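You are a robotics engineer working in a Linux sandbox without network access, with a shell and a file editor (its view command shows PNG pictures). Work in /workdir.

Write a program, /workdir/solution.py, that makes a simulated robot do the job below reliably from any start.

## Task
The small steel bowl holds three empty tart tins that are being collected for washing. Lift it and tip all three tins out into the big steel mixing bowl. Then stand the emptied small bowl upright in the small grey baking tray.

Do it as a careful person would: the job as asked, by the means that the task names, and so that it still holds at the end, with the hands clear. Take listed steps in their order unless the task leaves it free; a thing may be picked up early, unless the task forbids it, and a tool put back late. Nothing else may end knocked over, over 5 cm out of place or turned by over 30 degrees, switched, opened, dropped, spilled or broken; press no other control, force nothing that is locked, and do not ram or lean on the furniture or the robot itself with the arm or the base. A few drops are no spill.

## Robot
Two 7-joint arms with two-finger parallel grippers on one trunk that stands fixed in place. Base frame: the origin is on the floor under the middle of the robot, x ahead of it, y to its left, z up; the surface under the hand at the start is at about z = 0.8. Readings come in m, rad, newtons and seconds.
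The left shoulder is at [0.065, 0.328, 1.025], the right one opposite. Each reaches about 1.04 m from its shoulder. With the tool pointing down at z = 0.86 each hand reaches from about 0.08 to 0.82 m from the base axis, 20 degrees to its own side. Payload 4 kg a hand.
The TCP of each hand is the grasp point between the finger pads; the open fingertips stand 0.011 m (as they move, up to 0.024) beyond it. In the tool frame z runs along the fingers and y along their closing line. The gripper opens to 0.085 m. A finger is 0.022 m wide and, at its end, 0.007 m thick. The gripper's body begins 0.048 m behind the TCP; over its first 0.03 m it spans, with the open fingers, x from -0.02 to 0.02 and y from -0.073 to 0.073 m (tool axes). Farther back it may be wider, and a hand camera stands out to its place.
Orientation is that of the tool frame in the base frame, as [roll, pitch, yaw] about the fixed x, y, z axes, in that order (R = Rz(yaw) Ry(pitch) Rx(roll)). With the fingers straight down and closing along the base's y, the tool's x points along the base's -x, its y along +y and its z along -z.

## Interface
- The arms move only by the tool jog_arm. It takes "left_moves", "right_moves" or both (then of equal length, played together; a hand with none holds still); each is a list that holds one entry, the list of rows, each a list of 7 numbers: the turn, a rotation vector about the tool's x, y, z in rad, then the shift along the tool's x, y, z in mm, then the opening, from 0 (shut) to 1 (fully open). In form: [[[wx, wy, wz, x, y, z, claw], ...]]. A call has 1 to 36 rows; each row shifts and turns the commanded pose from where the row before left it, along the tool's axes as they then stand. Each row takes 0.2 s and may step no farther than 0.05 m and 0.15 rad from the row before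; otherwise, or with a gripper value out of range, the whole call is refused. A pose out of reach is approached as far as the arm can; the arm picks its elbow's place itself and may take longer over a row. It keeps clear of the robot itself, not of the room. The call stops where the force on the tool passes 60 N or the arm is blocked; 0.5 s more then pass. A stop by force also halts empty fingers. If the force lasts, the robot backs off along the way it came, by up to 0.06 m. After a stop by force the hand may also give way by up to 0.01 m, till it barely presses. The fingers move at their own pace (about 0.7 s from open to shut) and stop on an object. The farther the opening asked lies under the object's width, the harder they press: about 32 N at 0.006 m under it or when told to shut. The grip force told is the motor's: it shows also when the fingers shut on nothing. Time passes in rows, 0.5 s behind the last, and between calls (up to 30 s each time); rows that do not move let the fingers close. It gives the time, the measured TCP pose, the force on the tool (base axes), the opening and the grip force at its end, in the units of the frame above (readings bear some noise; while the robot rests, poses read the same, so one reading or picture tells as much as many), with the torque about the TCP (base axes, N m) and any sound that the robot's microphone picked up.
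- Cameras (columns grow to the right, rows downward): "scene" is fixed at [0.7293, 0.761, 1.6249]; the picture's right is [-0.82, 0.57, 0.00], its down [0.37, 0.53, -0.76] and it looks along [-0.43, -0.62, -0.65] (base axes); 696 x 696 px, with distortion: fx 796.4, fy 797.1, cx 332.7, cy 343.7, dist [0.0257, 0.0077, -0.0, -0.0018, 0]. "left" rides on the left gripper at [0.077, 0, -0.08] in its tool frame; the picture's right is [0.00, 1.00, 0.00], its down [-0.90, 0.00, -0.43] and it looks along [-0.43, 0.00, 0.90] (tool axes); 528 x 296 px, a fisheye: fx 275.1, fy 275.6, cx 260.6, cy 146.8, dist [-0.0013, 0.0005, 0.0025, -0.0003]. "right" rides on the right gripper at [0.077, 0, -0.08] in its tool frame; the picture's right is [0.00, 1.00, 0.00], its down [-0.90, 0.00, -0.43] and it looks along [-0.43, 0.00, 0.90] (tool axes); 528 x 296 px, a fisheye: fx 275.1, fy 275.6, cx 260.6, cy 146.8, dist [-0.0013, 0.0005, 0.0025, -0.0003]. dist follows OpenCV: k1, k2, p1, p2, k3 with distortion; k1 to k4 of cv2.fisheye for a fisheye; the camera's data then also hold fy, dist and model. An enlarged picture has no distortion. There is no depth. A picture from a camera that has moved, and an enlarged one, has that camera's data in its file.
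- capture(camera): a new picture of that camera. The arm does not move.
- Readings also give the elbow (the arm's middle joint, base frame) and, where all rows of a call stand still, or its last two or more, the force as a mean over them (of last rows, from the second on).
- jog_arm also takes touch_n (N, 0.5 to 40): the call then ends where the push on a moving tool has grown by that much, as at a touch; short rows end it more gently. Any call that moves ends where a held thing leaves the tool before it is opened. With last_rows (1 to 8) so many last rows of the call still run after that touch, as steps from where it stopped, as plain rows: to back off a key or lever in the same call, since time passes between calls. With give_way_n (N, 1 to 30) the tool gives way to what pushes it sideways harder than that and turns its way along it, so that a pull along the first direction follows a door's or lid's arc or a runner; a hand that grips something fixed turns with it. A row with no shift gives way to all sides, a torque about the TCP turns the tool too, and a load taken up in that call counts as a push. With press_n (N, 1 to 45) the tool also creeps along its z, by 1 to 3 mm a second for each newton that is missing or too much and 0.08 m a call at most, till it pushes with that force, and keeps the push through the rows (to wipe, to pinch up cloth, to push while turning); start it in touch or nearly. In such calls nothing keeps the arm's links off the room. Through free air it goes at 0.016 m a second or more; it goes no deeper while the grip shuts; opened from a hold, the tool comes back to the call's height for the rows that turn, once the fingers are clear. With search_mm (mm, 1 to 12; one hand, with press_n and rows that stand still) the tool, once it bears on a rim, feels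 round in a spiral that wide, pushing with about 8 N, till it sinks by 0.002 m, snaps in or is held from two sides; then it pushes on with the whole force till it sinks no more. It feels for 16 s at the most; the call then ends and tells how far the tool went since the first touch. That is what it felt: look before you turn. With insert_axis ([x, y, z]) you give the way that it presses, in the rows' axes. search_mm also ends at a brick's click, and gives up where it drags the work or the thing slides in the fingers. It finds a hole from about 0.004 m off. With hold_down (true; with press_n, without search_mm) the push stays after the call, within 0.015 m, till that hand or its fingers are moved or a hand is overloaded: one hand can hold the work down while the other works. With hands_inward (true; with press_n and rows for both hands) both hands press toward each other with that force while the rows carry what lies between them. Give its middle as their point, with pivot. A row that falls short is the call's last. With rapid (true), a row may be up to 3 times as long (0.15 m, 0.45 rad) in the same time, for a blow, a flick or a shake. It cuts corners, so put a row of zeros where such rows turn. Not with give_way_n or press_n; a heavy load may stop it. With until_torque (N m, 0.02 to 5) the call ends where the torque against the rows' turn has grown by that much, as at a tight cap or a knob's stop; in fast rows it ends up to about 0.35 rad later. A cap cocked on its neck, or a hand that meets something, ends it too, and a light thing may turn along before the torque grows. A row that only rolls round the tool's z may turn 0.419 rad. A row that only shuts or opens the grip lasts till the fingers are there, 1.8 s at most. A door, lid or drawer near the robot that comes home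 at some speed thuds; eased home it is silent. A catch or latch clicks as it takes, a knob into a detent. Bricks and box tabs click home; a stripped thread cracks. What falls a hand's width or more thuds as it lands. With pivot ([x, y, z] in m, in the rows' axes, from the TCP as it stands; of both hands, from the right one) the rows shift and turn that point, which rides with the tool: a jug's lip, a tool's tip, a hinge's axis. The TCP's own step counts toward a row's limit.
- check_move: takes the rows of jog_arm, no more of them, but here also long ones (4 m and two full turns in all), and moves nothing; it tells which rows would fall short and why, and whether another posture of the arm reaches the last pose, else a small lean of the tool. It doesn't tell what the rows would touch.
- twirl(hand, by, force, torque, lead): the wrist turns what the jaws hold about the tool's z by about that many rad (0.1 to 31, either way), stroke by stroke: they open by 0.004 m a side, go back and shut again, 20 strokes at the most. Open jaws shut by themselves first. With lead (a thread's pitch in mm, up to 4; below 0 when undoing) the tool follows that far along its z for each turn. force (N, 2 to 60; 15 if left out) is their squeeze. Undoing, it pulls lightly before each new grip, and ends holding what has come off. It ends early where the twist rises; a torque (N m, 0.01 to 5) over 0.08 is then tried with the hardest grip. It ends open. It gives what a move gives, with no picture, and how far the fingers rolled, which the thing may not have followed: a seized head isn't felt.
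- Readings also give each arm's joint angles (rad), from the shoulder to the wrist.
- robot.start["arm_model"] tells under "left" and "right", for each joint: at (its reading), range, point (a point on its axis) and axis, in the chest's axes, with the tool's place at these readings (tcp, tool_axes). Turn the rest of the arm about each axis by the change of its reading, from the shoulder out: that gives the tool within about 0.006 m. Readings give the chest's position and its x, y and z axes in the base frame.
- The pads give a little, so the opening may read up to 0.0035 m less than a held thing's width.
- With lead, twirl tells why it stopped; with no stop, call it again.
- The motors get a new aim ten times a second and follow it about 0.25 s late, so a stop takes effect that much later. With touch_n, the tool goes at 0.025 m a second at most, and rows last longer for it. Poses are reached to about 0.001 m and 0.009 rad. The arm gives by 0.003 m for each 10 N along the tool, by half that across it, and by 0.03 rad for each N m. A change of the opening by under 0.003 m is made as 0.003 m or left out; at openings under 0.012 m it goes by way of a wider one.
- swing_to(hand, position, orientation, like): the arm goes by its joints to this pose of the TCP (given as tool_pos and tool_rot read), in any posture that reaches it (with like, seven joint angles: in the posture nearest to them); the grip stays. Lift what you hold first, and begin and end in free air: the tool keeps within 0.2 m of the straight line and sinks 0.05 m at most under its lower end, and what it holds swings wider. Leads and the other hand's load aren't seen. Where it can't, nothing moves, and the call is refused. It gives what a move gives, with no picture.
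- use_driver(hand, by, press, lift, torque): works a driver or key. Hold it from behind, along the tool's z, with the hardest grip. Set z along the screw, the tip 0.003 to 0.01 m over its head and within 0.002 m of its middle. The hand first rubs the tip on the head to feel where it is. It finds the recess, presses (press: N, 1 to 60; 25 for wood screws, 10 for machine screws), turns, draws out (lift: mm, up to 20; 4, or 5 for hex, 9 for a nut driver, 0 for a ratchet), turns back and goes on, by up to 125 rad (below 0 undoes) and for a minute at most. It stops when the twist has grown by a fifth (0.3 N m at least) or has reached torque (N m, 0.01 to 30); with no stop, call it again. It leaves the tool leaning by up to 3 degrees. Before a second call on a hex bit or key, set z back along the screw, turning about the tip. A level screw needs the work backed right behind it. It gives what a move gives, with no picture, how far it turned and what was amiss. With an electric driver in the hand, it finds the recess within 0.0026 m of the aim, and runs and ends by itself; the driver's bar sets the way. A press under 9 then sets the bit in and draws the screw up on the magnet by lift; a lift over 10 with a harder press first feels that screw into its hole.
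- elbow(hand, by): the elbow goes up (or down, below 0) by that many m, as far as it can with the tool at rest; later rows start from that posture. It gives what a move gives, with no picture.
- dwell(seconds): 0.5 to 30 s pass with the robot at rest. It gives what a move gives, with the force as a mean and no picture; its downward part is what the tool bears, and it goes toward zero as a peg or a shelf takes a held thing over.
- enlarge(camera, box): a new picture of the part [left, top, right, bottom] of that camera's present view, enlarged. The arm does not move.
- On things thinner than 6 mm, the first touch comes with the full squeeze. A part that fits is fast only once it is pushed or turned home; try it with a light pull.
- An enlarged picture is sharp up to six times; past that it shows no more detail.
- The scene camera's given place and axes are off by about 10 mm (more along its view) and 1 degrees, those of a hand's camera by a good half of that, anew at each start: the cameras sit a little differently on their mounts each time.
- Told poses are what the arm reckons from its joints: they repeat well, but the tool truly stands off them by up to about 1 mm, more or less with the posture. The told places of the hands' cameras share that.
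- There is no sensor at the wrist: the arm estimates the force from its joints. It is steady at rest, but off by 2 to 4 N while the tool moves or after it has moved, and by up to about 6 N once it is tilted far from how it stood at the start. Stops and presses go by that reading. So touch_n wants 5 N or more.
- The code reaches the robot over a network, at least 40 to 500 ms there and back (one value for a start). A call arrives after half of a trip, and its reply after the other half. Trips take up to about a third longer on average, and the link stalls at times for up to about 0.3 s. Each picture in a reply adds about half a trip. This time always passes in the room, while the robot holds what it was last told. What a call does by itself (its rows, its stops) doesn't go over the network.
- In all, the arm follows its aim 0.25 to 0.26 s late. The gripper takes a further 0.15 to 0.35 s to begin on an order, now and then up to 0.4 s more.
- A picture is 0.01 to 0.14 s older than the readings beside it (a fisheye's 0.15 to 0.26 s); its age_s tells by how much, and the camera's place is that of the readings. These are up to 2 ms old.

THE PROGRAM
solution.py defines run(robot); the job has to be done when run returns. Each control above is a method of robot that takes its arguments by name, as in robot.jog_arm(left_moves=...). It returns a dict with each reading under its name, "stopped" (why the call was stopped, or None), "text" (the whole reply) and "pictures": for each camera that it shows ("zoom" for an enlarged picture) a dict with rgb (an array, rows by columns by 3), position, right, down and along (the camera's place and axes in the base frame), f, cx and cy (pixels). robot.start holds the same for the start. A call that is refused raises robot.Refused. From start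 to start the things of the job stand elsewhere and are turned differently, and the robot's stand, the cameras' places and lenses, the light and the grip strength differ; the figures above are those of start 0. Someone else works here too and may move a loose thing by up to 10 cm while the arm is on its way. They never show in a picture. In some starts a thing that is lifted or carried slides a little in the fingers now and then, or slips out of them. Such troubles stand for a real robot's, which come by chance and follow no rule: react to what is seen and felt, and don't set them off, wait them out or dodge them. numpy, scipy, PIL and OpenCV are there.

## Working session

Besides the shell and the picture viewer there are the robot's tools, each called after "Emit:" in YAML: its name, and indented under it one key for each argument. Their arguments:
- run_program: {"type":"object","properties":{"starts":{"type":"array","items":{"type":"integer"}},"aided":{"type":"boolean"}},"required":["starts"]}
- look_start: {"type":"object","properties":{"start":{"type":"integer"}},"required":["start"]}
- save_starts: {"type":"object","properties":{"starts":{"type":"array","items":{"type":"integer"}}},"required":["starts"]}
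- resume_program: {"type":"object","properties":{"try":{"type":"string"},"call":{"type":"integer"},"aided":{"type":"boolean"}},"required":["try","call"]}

Start 0 reads:
t: 0.0
left_tool_pos: [0.4048, 0.3629, 1.151]
left_tool_rot: [3.141, 0.002, -3.14]
left_wrist_force: [0.0, 0.0, 0.0]
left_torque: [0.0, 0.0, 0.0]
left_gripper_width: 0.0851
left_gripper_force: 0.1
left_joint angles: [1.995, -0.637, 1.215, 1.47, 0.621, 1.861, 2.487]
left_elbow: [0.1699, 0.5501, 1.3661]
right_tool_pos: [0.4595, -0.0164, 1.1512]
right_tool_rot: [3.142, 0.0, 3.141]
right_wrist_force: [0.0, 0.0, 0.0]
right_torque: [0.0, 0.0, 0.0]
right_gripper_width: 0.0851
right_gripper_force: 0.0
right_joint angles: [0.646, 0.497, -0.037, 0.862, 0.017, 1.782, 2.468]
right_elbow: [0.2239, -0.2132, 1.395]
chest position: [0.0, 0.0, 1.0247]
chest axes: [[1.0, 0.0001, 0.0], [-0.0001, 1.0, 0.0], [0.0, 0.0, 1.0]]
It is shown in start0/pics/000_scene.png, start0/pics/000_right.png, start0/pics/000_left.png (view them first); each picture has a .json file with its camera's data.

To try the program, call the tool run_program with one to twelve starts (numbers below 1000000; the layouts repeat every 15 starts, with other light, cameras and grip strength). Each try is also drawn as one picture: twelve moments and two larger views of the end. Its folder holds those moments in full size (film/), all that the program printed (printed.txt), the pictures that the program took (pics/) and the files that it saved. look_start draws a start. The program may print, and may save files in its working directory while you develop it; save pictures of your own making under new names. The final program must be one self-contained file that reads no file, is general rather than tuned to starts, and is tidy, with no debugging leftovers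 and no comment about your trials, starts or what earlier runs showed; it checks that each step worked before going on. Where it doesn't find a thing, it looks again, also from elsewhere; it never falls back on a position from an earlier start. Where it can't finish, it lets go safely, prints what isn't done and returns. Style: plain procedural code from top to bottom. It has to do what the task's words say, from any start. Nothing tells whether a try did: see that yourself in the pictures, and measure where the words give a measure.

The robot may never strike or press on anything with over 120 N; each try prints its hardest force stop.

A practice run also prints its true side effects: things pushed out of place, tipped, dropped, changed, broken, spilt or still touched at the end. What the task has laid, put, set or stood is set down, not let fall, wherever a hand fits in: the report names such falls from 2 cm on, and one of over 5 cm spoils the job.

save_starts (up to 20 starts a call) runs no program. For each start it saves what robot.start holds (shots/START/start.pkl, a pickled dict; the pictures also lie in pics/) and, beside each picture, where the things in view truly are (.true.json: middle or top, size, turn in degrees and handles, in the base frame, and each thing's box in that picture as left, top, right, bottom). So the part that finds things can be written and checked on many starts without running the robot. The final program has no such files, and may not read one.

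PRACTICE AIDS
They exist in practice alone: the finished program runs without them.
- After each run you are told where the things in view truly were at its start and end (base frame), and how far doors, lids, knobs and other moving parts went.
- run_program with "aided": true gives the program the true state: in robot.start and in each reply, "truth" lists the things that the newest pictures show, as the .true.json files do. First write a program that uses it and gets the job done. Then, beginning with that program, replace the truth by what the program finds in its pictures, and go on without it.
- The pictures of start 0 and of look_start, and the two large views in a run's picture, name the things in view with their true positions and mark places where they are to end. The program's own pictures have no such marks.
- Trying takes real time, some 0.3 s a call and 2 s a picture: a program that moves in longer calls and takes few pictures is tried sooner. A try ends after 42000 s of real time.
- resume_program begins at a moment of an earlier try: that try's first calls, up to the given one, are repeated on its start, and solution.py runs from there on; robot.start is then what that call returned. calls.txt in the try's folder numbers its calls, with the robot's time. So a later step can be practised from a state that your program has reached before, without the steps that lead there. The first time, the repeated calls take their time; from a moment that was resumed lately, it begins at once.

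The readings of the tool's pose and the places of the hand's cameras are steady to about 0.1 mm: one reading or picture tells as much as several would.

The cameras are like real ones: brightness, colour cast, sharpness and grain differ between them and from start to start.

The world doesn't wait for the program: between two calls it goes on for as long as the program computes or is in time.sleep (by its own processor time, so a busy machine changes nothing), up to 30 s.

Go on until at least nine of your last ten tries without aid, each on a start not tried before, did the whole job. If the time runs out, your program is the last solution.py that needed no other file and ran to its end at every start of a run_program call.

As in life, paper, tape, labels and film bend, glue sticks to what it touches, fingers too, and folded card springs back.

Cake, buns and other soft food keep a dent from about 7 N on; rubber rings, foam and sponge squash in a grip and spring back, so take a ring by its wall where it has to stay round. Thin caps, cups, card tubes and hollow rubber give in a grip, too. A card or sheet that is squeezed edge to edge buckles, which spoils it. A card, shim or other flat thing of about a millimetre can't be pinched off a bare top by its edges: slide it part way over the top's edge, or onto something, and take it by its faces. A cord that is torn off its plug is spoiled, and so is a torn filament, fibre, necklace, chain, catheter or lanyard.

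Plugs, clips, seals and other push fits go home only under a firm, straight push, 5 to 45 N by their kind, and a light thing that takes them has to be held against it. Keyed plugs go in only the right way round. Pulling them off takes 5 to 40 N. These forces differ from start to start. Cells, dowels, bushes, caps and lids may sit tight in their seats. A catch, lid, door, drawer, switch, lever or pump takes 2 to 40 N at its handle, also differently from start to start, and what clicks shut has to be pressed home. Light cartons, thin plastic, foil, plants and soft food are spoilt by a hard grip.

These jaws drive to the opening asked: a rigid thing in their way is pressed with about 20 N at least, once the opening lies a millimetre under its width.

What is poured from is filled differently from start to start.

```bash
cd /workdir; ls -laR . | head -50; cat start0/pics/*.json; nproc; free -g; python3 -c "import sys, numpy, scipy, cv2; print(sys.version, numpy.__version__, scipy.__version__, cv2.__version__)"; pip list 2>/dev/null
```

```text
.:
total 16
drwxr-xr-x  4 agent agent 4096 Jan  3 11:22 .
drwxr-xr-x 22 root  root  4096 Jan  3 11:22 ..
drwxr-xr-x  2 agent agent 4096 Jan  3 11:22 pics
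drwxr-xr-x  3 agent agent 4096 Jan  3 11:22 start0

./pics:
total 8
drwxr-xr-x 2 agent agent 4096 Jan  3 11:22 .
drwxr-xr-x 4 agent agent 4096 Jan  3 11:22 ..

./start0:
total 12
drwxr-xr-x 3 agent agent 4096 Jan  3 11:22 .
drwxr-xr-x 4 agent agent 4096 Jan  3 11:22 ..
drwxr-xr-x 2 agent agent 4096 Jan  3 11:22 pics

./start0/pics:
total 1136
drwxr-xr-x 2 agent agent   4096 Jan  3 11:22 .
drwxr-xr-x 3 agent agent   4096 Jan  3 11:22 ..
-rw-r--r-- 1 agent agent    272 Jan  1  1970 000_left.json
-rw-r--r-- 1 agent agent 252189 Jan  1  1970 000_left.png
-rw-r--r-- 1 agent agent    275 Jan  1  1970 000_right.json
-rw-r--r-- 1 agent agent 249451 Jan  1  1970 000_right.png
-rw-r--r-- 1 agent agent    272 Jan  1  1970 000_scene.json
-rw-r--r-- 1 agent agent 637461 Jan  1  1970 000_scene.png
{"position": [0.328, 0.3629, 1.2315], "right": [-0.0017, 1.0, -0.0007], "down": [0.9021, 0.0018, 0.4316], "along": [0.4316, 0.0001, -0.9021], "f": 275.1, "cx": 260.6, "cy": 146.8, "fy": 275.6, "dist": [-0.0013, 0.0005, 0.0025, -0.0003], "model": "fisheye", "age_s": 0.161}{"position": [0.3832, -0.0181, 1.2311], "right": [-0.0005, 1.0, -0.0004], "down": [0.9027, 0.0006, 0.4303], "along": [0.4303, -0.0001, -0.9027], "f": 275.1, "cx": 260.6, "cy": 146.8, "fy": 275.6, "dist": [-0.0013, 0.0005, 0.0025, -0.0003], "model": "fisheye", "age_s": 0.203}{"position": [0.7293, 0.761, 1.6249], "right": [-0.8187, 0.5742, 0.0], "down": [0.3749, 0.5346, -0.7574], "along": [-0.4349, -0.6201, -0.653], "f": 796.4, "cx": 332.7, "cy": 343.7, "fy": 797.1, "dist": [0.0257, 0.0077, -0.0, -0.0018, 0], "model": "radial", "age_s": 0.089}2
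               total        used        free      shared  buff/cache   available
Mem:               3           0           3           0           0           3
Swap:              0           0           0
3.13.15 (main, Aug  5 2026, 12:25:43) [GCC 15.3.0] 2.3.5 1.16.1 4.12.0
```

View /workdir/start0/pics/000_scene.png

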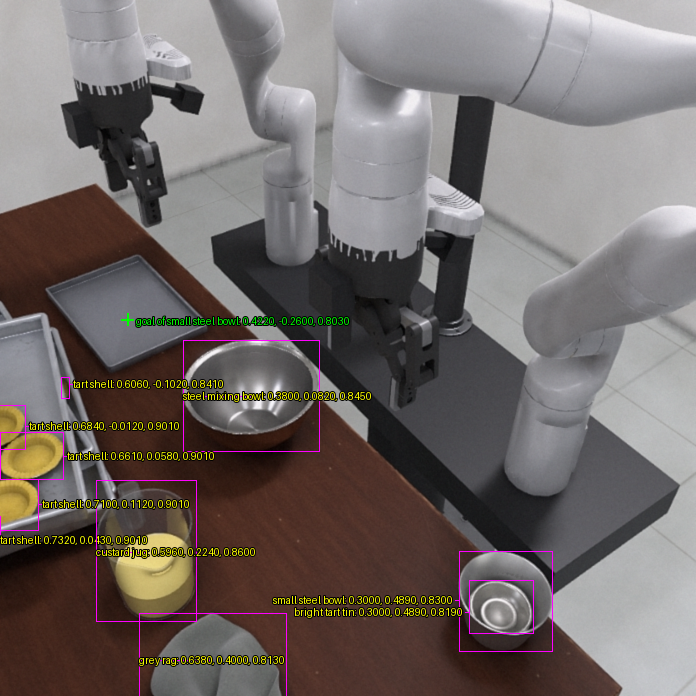

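View /workdir/start0/pics/000_right.png

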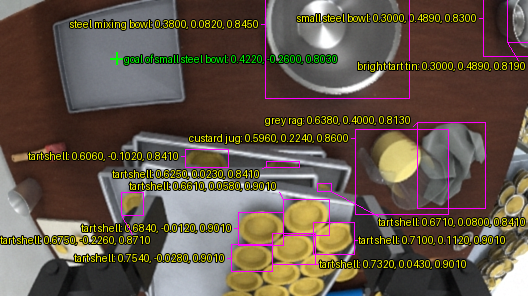

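View /workdir/start0/pics/000_left.png

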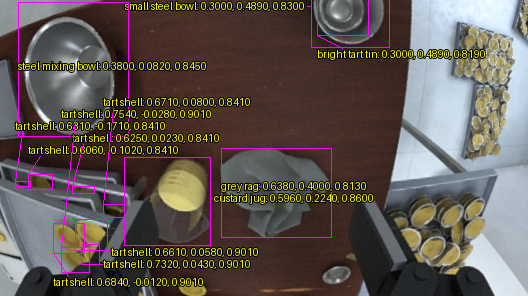

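Emit:
save_starts:
  starts: [0,1,2,3,4,5,6,7,8,9,10,11,12,13,14]

```text
shots/0: start.pkl, pics/000_scene.true.json, pics/000_right.true.json, pics/000_left.true.json
shots/1: start.pkl, pics/000_scene.true.json, pics/000_right.true.json, pics/000_left.true.json
shots/2: start.pkl, pics/000_scene.true.json, pics/000_right.true.json, pics/000_left.true.json
shots/3: start.pkl, pics/000_scene.true.json, pics/000_right.true.json, pics/000_left.true.json
shots/4: start.pkl, pics/000_scene.true.json, pics/000_right.true.json, pics/000_left.true.json
shots/5: start.pkl, pics/000_scene.true.json, pics/000_right.true.json, pics/000_left.true.json
shots/6: start.pkl, pics/000_scene.true.json, pics/000_right.true.json, pics/000_left.true.json
shots/7: start.pkl, pics/000_scene.true.json, pics/000_right.true.json, pics/000_left.true.json
shots/8: start.pkl, pics/000_scene.true.json, pics/000_right.true.json, pics/000_left.true.json
shots/9: start.pkl, pics/000_scene.true.json, pics/000_right.true.json, pics/000_left.true.json
shots/10: start.pkl, pics/000_scene.true.json, pics/000_right.true.json, pics/000_left.true.json
shots/11: start.pkl, pics/000_scene.true.json, pics/000_right.true.json, pics/000_left.true.json
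shots/12: start.pkl, pics/000_scene.true.json, pics/000_right.true.json, pics/000_left.true.json
shots/13: start.pkl, pics/000_scene.true.json, pics/000_right.true.json, pics/000_left.true.json
shots/14: start.pkl, pics/000_scene.true.json, pics/000_right.true.json, pics/000_left.true.json
```

```bash
cd /workdir; ls -R shots/0; cat shots/0/pics/000_scene.true.json; echo; python3 -c "
import pickle
d=pickle.load(open('shots/0/start.pkl','rb'))
for k,v in d.items():
    if k=='pictures':
        for c,p in v.items(): print(c,{kk:(vv.shape if kk=='rgb' else vv) for kk,vv in p.items()})
    else: print(k,repr(v))
"
```

```text
shots/0:
pics
start.pkl

shots/0/pics:
000_left.json
000_left.png
000_left.true.json
000_right.json
000_right.png
000_right.true.json
000_scene.json
000_scene.png
000_scene.true.json
{"time_s": 0.0, "things": [{"name": "small steel bowl", "centre": [0.3, 0.489, 0.83], "size": [0.1, 0.098, 0.061], "yaw": 52.0, "tilt": 0, "foot_top_z": [0.8, 0.861], "box": [459, 551, 552, 651]}, {"name": "steel mixing bowl", "centre": [0.38, 0.082, 0.845], "size": [0.18, 0.177, 0.09], "yaw": 81.0, "tilt": 0, "foot_top_z": [0.8, 0.89], "box": [183, 340, 319, 451]}, {"name": "bright tart tin", "centre": [0.3, 0.489, 0.819], "size": [0.068, 0.071, 0.013], "yaw": 53.0, "tilt": 0, "foot_top_z": [0.812, 0.826], "box": [469, 580, 533, 633]}, {"name": "small baking tray", "top": [0.422, -0.26, 0.803], "size": [0.22, 0.15], "yaw": 92.0}, {"name": "tart shell", "centre": [0.661, 0.058, 0.901], "size": [0.068, 0.071, 0.014], "yaw": -30.0, "tilt": 0, "foot_top_z": [0.894, 0.908], "box": [0, 432, 63, 479]}, {"name": "tart shell", "centre": [0.684, -0.012, 0.901], "size": [0.068, 0.071, 0.014], "yaw": 157.0, "tilt": 0, "foot_top_z": [0.894, 0.908], "box": [-33, 405, 25, 449]}, {"name":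 "tart shell", "centre": [0.606, -0.102, 0.841], "size": [0.068, 0.071, 0.014], "yaw": 29.0, "tilt": 0, "foot_top_z": [0.834, 0.848], "box": [61, 377, 69, 398]}, {"name": "tart shell", "centre": [0.625, 0.023, 0.841], "size": [0.068, 0.071, 0.014], "yaw": 146.0, "tilt": 0, "foot_top_z": [0.834, 0.848]}, {"name": "tart shell", "centre": [0.732, 0.043, 0.901], "size": [0.068, 0.071, 0.014], "yaw": -90.0, "tilt": 0, "foot_top_z": [0.894, 0.908], "box": [-33, 449, -1, 496]}, {"name": "custard jug", "centre": [0.596, 0.224, 0.86], "size": [0.143, 0.1, 0.12], "yaw": -98.0, "tilt": 0, "foot_top_z": [0.8, 0.92], "handles": [[0.587, 0.159, 0.866]], "box": [96, 480, 196, 621]}, {"name": "tart shell", "centre": [0.71, 0.112, 0.901], "size": [0.068, 0.071, 0.014], "yaw": -52.0, "tilt": 0, "foot_top_z": [0.894, 0.908], "box": [-31, 479, 38, 530]}, {"name": "tart shell", "centre": [0.631, -0.171, 0.841], "size": [0.068, 0.071, 0.014], "yaw": 59.0, "tilt": 0, "foot_top_z": [0.834, 0.848]}, {"name": "tart shell", "centre": [0.754, -0.028, 0.901], "size": [0.068, 0.071, 0.014], "yaw": -175.0, "tilt": 0, "foot_top_z": [0.894, 0.908]}, {"name": "tart shell", "centre": [0.671, 0.08, 0.841], "size": [0.068, 0.071, 0.014], "yaw": 97.0, "tilt": 0, "foot_top_z": [0.834, 0.848]}, {"name": "tart shell", "centre": [0.675, -0.226, 0.871], "size": [0.068, 0.071, 0.014], "yaw": -26.0, "tilt": 0, "foot_top_z": [0.864, 0.878]}, {"name": "grey rag", "centre": [0.638, 0.4, 0.813], "corners": [[0.556, 0.46, 0.808], [0.564, 0.304, 0.809], [0.712, 0.35, 0.805], [0.608, 0.504, 0.809]], "top_z": 0.841, "own_corners": [[0.67, 0.388, 0.801], [0.66, 0.469, 0.816], [0.624, 0.488, 0.817], [0.582, 0.324, 0.801]], "lies_open": 0.35, "box": [139, 613, 286, 710]}]}
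stopped None
text 't: 0.0\nleft_tool_pos: [0.4048, 0.3629, 1.151]\nleft_tool_rot: [3.141, 0.002, -3.14]\nleft_wrist_force: [0.0, 0.0, 0.0]\nleft_torque: [0.0, 0.0, 0.0]\nleft_gripper_width: 0.0851\nleft_gripper_force: 0.1\nleft_joint angles: [1.995, -0.637, 1.215, 1.47, 0.621, 1.861, 2.487]\nleft_elbow: [0.1699, 0.5501, 1.3661]\nright_tool_pos: [0.4595, -0.0164, 1.1512]\nright_tool_rot: [3.142, 0.0, 3.141]\nright_wrist_force: [0.0, 0.0, 0.0]\nright_torque: [0.0, 0.0, 0.0]\nright_gripper_width: 0.0851\nright_gripper_force: 0.0\nright_joint angles: [0.646, 0.497, -0.037, 0.862, 0.017, 1.782, 2.468]\nright_elbow: [0.2239, -0.2132, 1.395]\nchest position: [0.0, 0.0, 1.0247]\nchest axes: [[1.0, 0.0001, 0.0], [-0.0001, 1.0, 0.0], [0.0, 0.0, 1.0]]'
t 0.0
left_tool_pos [0.4048, 0.3629, 1.151]
left_tool_rot [3.141, 0.002, -3.14]
left_wrist_force [0.0, 0.0, 0.0]
left_torque [0.0, 0.0, 0.0]
left_gripper_width 0.0851
left_gripper_force 0.1
left_joint angles [1.995, -0.637, 1.215, 1.47, 0.621, 1.861, 2.487]
left_elbow [0.1699, 0.5501, 1.3661]
right_tool_pos [0.4595, -0.0164, 1.1512]
right_tool_rot [3.142, 0.0, 3.141]
right_wrist_force [0.0, 0.0, 0.0]
right_torque [0.0, 0.0, 0.0]
right_gripper_width 0.0851
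right_gripper_force 0.0
right_joint angles [0.646, 0.497, -0.037, 0.862, 0.017, 1.782, 2.468]
right_elbow [0.2239, -0.2132, 1.395]
chest position [0.0, 0.0, 1.0247]
chest axes [[1.0, 0.0001, 0.0], [-0.0001, 1.0, 0.0], [0.0, 0.0, 1.0]]
scene {'position': array([0.7293, 0.761 , 1.6249]), 'right': array([-0.8187,  0.5742,  0.    ]), 'down': array([ 0.3749,  0.5346, -0.7574]), 'along': array([-0.4349, -0.6201, -0.653 ]), 'f': 796.4, 'cx': 332.7, 'cy': 343.7, 'fy': 797.1, 'dist': array([ 0.0257,  0.0077, -0.    , -0.0018,  0.    ]), 'model': 'radial', 'age_s': 0.089, 'rgb': (696, 696, 3)}
right {'position': array([ 0.3832, -0.0181,  1.2311]), 'right': array([-5.e-04,  1.e+00, -4.e-04]), 'down': array([9.027e-01, 6.000e-04, 4.303e-01]), 'along': array([ 4.303e-01, -1.000e-04, -9.027e-01]), 'f': 275.1, 'cx': 260.6, 'cy': 146.8, 'fy': 275.6, 'dist': array([-0.0013,  0.0005,  0.0025, -0.0003]), 'model': 'fisheye', 'age_s': 0.203, 'rgb': (296, 528, 3)}
left {'position': array([0.328 , 0.3629, 1.2315]), 'right': array([-1.7e-03,  1.0e+00, -7.0e-04]), 'down': array([0.9021, 0.0018, 0.4316]), 'along': array([ 4.316e-01,  1.000e-04, -9.021e-01]), 'f': 275.1, 'cx': 260.6, 'cy': 146.8, 'fy': 275.6, 'dist': array([-0.0013,  0.0005,  0.0025, -0.0003]), 'model': 'fisheye', 'age_s': 0.161, 'rgb': (296, 528, 3)}
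arm_model {'left': {'at': [1.99474, -0.63739, 1.21527, 1.46922, 0.62221, 1.86104, 2.48709], 'range': [[-3.05433, 3.05433], [-2.19911, 2.19911], [-3.05433, 3.05433], [0.03491, 2.53073], [-3.05433, 3.05433], [-2.04204, 2.04204], [-3.05433, 3.05433]], 'point': [[0.06, 0.33, -0.1284], [0.0649, 0.3278, 0.0], [0.1222, 0.4393, 0.1691], [0.1697, 0.5499, 0.3417], [0.3242, 0.4251, 0.4052], [0.4047, 0.3633, 0.4357], [0.4048, 0.363, 0.2682]], 'axis': [[0.0, 0.0, -1.0], [0.9115, -0.4114, 0.0], [0.2448, 0.5424, 0.8036], [0.6272, 0.5435, -0.5579], [0.7604, -0.5823, 0.2876], [0.6079, 0.794, 0.0003], [0.0014, -0.0007, -1.0]], 'slides': [False, False, False, False, False, False, False], 'tcp': [0.405, 0.3629, 0.1262], 'tool_axes': [[-1.0, -0.0012, -0.0014], [-0.0012, 1.0, -0.0007], [0.0014, -0.0007, -1.0]]}, 'right': {'at': [0.64542, 0.49812, -0.037, 0.86184, 0.01833, 1.7825, 2.46737], 'range': [[-3.05433, 3.05433], [-2.19911, 2.19911], [-3.05433, 3.05433], [0.03491, 2.53073], [-3.05433, 3.05433], [-2.04204, 2.04204], [-3.05433, 3.05433]], 'point': [[0.06, -0.33, -0.1284], [0.0632, -0.3343, 0.0], [0.1474, -0.2789, 0.1848], [0.2236, -0.2135, 0.3698], [0.3788, -0.0813, 0.4136], [0.4597, -0.0165, 0.4358], [0.4595, -0.0165, 0.2683]], 'axis': [[0.0, 0.0, 1.0], [-0.6016, 0.7988, 0.0], [-0.3816, -0.2874, -0.8785], [-0.6271, 0.7787, 0.0177], [-0.7639, -0.6104, -0.2096], [-0.6242, 0.7813, -0.0002], [0.0002, 0.0005, 1.0]], 'slides': [False, False, False, False, False, False, False], 'tcp': [0.4595, -0.0165, 0.1263], 'tool_axes': [[-1.0, 0.0001, 0.0002], [0.0001, 1.0, -0.0005], [-0.0002, -0.0005, -1.0]]}}
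```

```bash
cd /workdir; mkdir -p dev; cat > dev/summ.py <<'E'
import json,pickle,numpy as np,glob
from PIL import Image
for s in range(15):
    d=pickle.load(open(f'shots/{s}/start.pkl','rb'))
    th={}
    for c in ['scene','left','right']:
        for t in json.load(open(f'shots/{s}/pics/000_{c}.true.json'))['things']:
            if t['name']!='tart shell': th[t['name']]=t
    print(s,d['left_tool_pos'],d['right_tool_pos'],d['chest position'],d['pictures']['scene']['position'],d['pictures']['scene']['along'],d['pictures']['scene']['f'])
    for n,t in sorted(th.items()): print('    ',n,t.get('centre',t.get('top')),t.get('size'),t.get('yaw'),t.get('tilt'),t.get('foot_top_z'))
ims=[pickle.load(open(f'shots/{s}/start.pkl','rb'))['pictures'] for s in range(15)]
for k in range(3):
    W=Image.new('RGB',(696*3,696*2))
    for i in range(6):
        if k*6+i<15: W.paste(Image.fromarray(ims[k*6+i]['scene']['rgb']),((i%3)*696,(i//3)*696))
    W.save(f'dev/scenes{k}.png')
E
python3 dev/summ.py
```

```text
0 [0.4048, 0.3629, 1.151] [0.4595, -0.0164, 1.1512] [0.0, 0.0, 1.0247] [0.7293 0.761  1.6249] [-0.4349 -0.6201 -0.653 ] 796.4
     bright tart tin [0.3, 0.489, 0.819] [0.068, 0.071, 0.013] 53.0 0 [0.812, 0.826]
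     custard jug [0.596, 0.224, 0.86] [0.143, 0.1, 0.12] -98.0 0 [0.8, 0.92]
     grey rag [0.638, 0.4, 0.813] None None None None
     small baking tray [0.422, -0.26, 0.803] [0.22, 0.15] 92.0 None None
     small steel bowl [0.3, 0.489, 0.83] [0.1, 0.098, 0.061] 52.0 0 [0.8, 0.861]
     steel mixing bowl [0.38, 0.082, 0.845] [0.18, 0.177, 0.09] 81.0 0 [0.8, 0.89]
1 [0.307, 0.2178, 1.2155] [0.3622, -0.1023, 1.1788] [-0.0001, -0.0001, 1.0247] [0.9082 0.4464 1.5285] [-0.6572 -0.4965 -0.5671] 769.2
     bright tart tin [0.297, 0.277, 0.819] [0.068, 0.071, 0.013] -52.0 0 [0.812, 0.826]
     small baking tray [0.442, -0.22, 0.808] [0.24, 0.17, 0.016] 96.0 0 [0.8, 0.816]
     small steel bowl [0.297, 0.277, 0.83] [0.1, 0.098, 0.061] -54.0 0 [0.8, 0.861]
     steel mixing bowl [0.384, 0.067, 0.845] [0.18, 0.177, 0.09] 98.0 0 [0.8, 0.89]
2 [0.3539, 0.127, 1.151] [0.3377, -0.1657, 1.1835] [-0.0, 0.0, 1.0248] [0.8968 0.3154 2.0752] [-0.474  -0.2971 -0.8289] 967.7
     bright tart tin [0.338, 0.241, 0.819] [0.068, 0.071, 0.013] 166.0 0 [0.812, 0.826]
     browned tart tin [0.338, 0.241, 0.815] [0.068, 0.071, 0.013] 164.0 0 [0.808, 0.821]
     custard jug [0.554, 0.152, 0.86] [0.143, 0.1, 0.12] -97.0 0 [0.8, 0.92]
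     small baking tray [0.381, -0.331, 0.808] [0.24, 0.17, 0.016] 93.0 0 [0.8, 0.816]
     small steel bowl [0.338, 0.241, 0.83] [0.1, 0.098, 0.061] 164.0 0 [0.8, 0.861]
     steel mixing bowl [0.355, -0.043, 0.845] [0.18, 0.177, 0.09] 14.0 0 [0.8, 0.89]
3 [0.3979, 0.2308, 1.1518] [0.3609, -0.1055, 1.1509] [0.0, 0.0001, 1.0249] [0.2864 0.7067 1.6212] [-0.0132 -0.6781 -0.7349] 810.9
     bright tart tin [0.362, 0.314, 0.819] [0.068, 0.071, 0.013] -32.0 0 [0.812, 0.826]
     browned tart tin [0.362, 0.314, 0.815] [0.068, 0.071, 0.013] -34.0 0 [0.808, 0.821]
     custard jug [0.565, 0.232, 0.86] [0.143, 0.1, 0.12] -94.0 0 [0.8, 0.92]
     grey rag [0.597, 0.411, 0.813] None None None None
     small baking tray [0.418, -0.26, 0.808] [0.24, 0.17, 0.016] 96.0 0 [0.8, 0.816]
     small steel bowl [0.362, 0.314, 0.83] [0.1, 0.098, 0.061] -34.0 0 [0.8, 0.861]
     steel mixing bowl [0.364, 0.123, 0.845] [0.18, 0.177, 0.09] 16.0 0 [0.8, 0.89]
4 [0.3594, 0.287, 1.1511] [0.4599, -0.0007, 1.1509] [0.0001, 0.0, 1.0248] [0.9299 0.4036 1.5908] [-0.7257 -0.3673 -0.5818] 658.2
     bright tart tin [0.199, 0.411, 0.819] [0.068, 0.071, 0.013] -172.0 0 [0.812, 0.826]
     custard jug [0.501, 0.226, 0.86] [0.143, 0.1, 0.12] -94.0 0 [0.8, 0.92]
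     small baking tray [0.359, -0.267, 0.803] [0.22, 0.15] 96.0 None None
     small steel bowl [0.199, 0.411, 0.83] [0.1, 0.098, 0.061] -173.0 0 [0.8, 0.861]
     steel mixing bowl [0.276, 0.143, 0.845] [0.18, 0.177, 0.09] -1.0 0 [0.8, 0.89]
5 [0.4221, 0.1821, 1.1509] [0.3639, -0.0969, 1.1505] [-0.0001, -0.0, 1.025] [ 0.9603 -0.2411  1.6557] [-0.6212  0.2346 -0.7477] 754.6
     bright tart tin [0.418, 0.3, 0.819] [0.068, 0.071, 0.013] 57.0 0 [0.812, 0.826]
     custard jug [0.587, 0.241, 0.86] [0.143, 0.1, 0.12] -93.0 0 [0.8, 0.92]
     small baking tray [0.448, -0.254, 0.808] [0.24, 0.17, 0.016] 97.0 0 [0.8, 0.816]
     small steel bowl [0.418, 0.3, 0.83] [0.1, 0.098, 0.061] 55.0 0 [0.8, 0.861]
     steel mixing bowl [0.384, 0.063, 0.845] [0.18, 0.177, 0.09] -138.0 0 [0.8, 0.89]
6 [0.3807, 0.2587, 1.1512] [0.3563, -0.1212, 1.1509] [-0.0, -0.0, 1.0248] [1.2373 0.6215 1.8086] [-0.6754 -0.4292 -0.5997] 925.6
     bright tart tin [0.357, 0.438, 0.819] [0.068, 0.071, 0.013] -88.0 0 [0.812, 0.826]
     custard jug [0.61, 0.186, 0.86] [0.143, 0.1, 0.12] -98.0 0 [0.8, 0.92]
     grey rag [0.654, 0.362, 0.813] None None None None
     small baking tray [0.428, -0.295, 0.808] [0.24, 0.17, 0.016] 92.0 0 [0.8, 0.816]
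     small steel bowl [0.357, 0.438, 0.83] [0.1, 0.098, 0.061] -89.0 0 [0.8, 0.861]
     steel mixing bowl [0.393, -0.014, 0.845] [0.18, 0.177, 0.09] 58.0 0 [0.8, 0.89]
7 [0.3563, 0.1189, 1.1501] [0.3556, -0.1234, 1.1797] [0.0, 0.0, 1.0248] [0.9634 0.1357 1.6657] [-0.75   -0.1496 -0.6443] 642.6
     bright tart tin [0.279, 0.363, 0.819] [0.068, 0.071, 0.013] 72.0 0 [0.812, 0.826]
     custard jug [0.548, 0.09, 0.86] [0.143, 0.1, 0.12] -107.0 0 [0.8, 0.92]
     small baking tray [0.3, -0.359, 0.808] [0.24, 0.17, 0.016] 83.0 0 [0.8, 0.816]
     small steel bowl [0.279, 0.363, 0.83] [0.1, 0.098, 0.061] 70.0 0 [0.8, 0.861]
     steel mixing bowl [0.335, -0.02, 0.845] [0.18, 0.177, 0.09] 164.0 0 [0.8, 0.89]
8 [0.3844, 0.4385, 1.1817] [0.4588, 0.0266, 1.1508] [0.0, -0.0002, 1.0247] [ 0.8918 -0.0497  1.7549] [-0.5885  0.11   -0.801 ] 596.9
     bright tart tin [0.238, 0.43, 0.819] [0.068, 0.071, 0.013] -66.0 0 [0.812, 0.826]
     custard jug [0.553, 0.268, 0.86] [0.143, 0.1, 0.12] -94.0 0 [0.8, 0.92]
     small baking tray [0.409, -0.225, 0.803] [0.22, 0.15] 96.0 None None
     small steel bowl [0.238, 0.43, 0.83] [0.1, 0.098, 0.061] -68.0 0 [0.8, 0.861]
     steel mixing bowl [0.356, 0.269, 0.845] [0.18, 0.177, 0.09] 99.0 0 [0.8, 0.89]
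9 [0.3565, 0.1206, 1.1512] [0.3525, -0.1313, 1.1513] [-0.0, -0.0001, 1.0247] [0.68   0.4552 1.6835] [-0.4605 -0.4898 -0.7403] 807.2
     bright tart tin [0.265, 0.26, 0.819] [0.068, 0.071, 0.013] 54.0 0 [0.812, 0.826]
     custard jug [0.551, 0.133, 0.86] [0.143, 0.1, 0.12] -102.0 0 [0.8, 0.92]
     small baking tray [0.343, -0.336, 0.808] [0.24, 0.17, 0.016] 88.0 0 [0.8, 0.816]
     small steel bowl [0.265, 0.26, 0.83] [0.1, 0.098, 0.061] 53.0 0 [0.8, 0.861]
     steel mixing bowl [0.371, 0.044, 0.845] [0.18, 0.177, 0.09] 90.0 0 [0.8, 0.89]
10 [0.414, 0.4473, 1.1512] [0.3745, 0.0307, 1.1511] [0.0001, 0.0, 1.0247] [0.9045 0.02   1.7561] [-0.6202  0.0612 -0.7821] 605.8
     bright tart tin [0.358, 0.469, 0.819] [0.068, 0.071, 0.013] 105.0 0 [0.812, 0.826]
     custard jug [0.504, 0.253, 0.86] [0.143, 0.1, 0.12] -93.0 0 [0.8, 0.92]
     grey rag [0.533, 0.432, 0.813] None None None None
     small baking tray [0.365, -0.241, 0.803] [0.22, 0.15] 97.0 None None
     small steel bowl [0.358, 0.469, 0.83] [0.1, 0.098, 0.061] 104.0 0 [0.8, 0.861]
     steel mixing bowl [0.289, 0.215, 0.845] [0.18, 0.177, 0.09] 71.0 0 [0.8, 0.89]
11 [0.3399, 0.1612, 1.2114] [0.4235, -0.1787, 1.1513] [0.0001, -0.0002, 1.0248] [ 1.0028 -0.1453  1.5917] [-0.7747  0.121  -0.6206] 700.3
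     bright tart tin [0.324, 0.31, 0.819] [0.068, 0.071, 0.013] 177.0 0 [0.812, 0.826]
     small baking tray [0.347, -0.312, 0.808] [0.24, 0.17, 0.016] 86.0 0 [0.8, 0.816]
     small steel bowl [0.324, 0.31, 0.83] [0.1, 0.098, 0.061] 175.0 0 [0.8, 0.861]
     steel mixing bowl [0.329, 0.053, 0.845] [0.18, 0.177, 0.09] 142.0 0 [0.8, 0.89]
12 [0.3834, 0.2541, 1.1512] [0.3655, -0.0887, 1.1511] [0.0, -0.0001, 1.0248] [ 0.6821 -0.444   1.7481] [-0.3832  0.3713 -0.8458] 750.8
     bright tart tin [0.296, 0.386, 0.819] [0.068, 0.071, 0.013] -90.0 0 [0.812, 0.826]
     custard jug [0.583, 0.242, 0.86] [0.143, 0.1, 0.12] -97.0 0 [0.8, 0.92]
     grey rag [0.622, 0.419, 0.813] None None None None
     small baking tray [0.417, -0.244, 0.808] [0.24, 0.17, 0.016] 93.0 0 [0.8, 0.816]
     small steel bowl [0.296, 0.386, 0.83] [0.1, 0.098, 0.061] -92.0 0 [0.8, 0.861]
     steel mixing bowl [0.362, 0.085, 0.845] [0.18, 0.177, 0.09] 97.0 0 [0.8, 0.89]
13 [0.3612, 0.2844, 1.2048] [0.3743, -0.0329, 1.151] [-0.0, 0.0001, 1.0248] [0.8756 0.2629 1.7444] [-0.6671 -0.2077 -0.7154] 636.6
     bright tart tin [0.246, 0.442, 0.819] [0.068, 0.071, 0.013] -65.0 0 [0.812, 0.826]
     custard jug [0.538, 0.187, 0.86] [0.143, 0.1, 0.12] -100.0 0 [0.8, 0.92]
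     small baking tray [0.344, -0.288, 0.808] [0.24, 0.17, 0.016] 90.0 0 [0.8, 0.816]
     small steel bowl [0.246, 0.442, 0.83] [0.1, 0.098, 0.061] -66.0 0 [0.8, 0.861]
     steel mixing bowl [0.292, 0.06, 0.845] [0.18, 0.177, 0.09] -139.0 0 [0.8, 0.89]
14 [0.2777, 0.2536, 1.2642] [0.4582, -0.0354, 1.1513] [-0.0, -0.0001, 1.0249] [1.0199 0.2336 1.6101] [-0.7797 -0.1795 -0.5999] 648.7
     bright tart tin [0.25, 0.432, 0.819] [0.068, 0.071, 0.013] -166.0 0 [0.812, 0.826]
     small baking tray [0.416, -0.227, 0.808] [0.24, 0.17, 0.016] 97.0 0 [0.8, 0.816]
     small steel bowl [0.25, 0.432, 0.83] [0.1, 0.098, 0.061] -167.0 0 [0.8, 0.861]
     steel mixing bowl [0.321, 0.144, 0.845] [0.18, 0.177, 0.09] 88.0 0 [0.8, 0.89]
```

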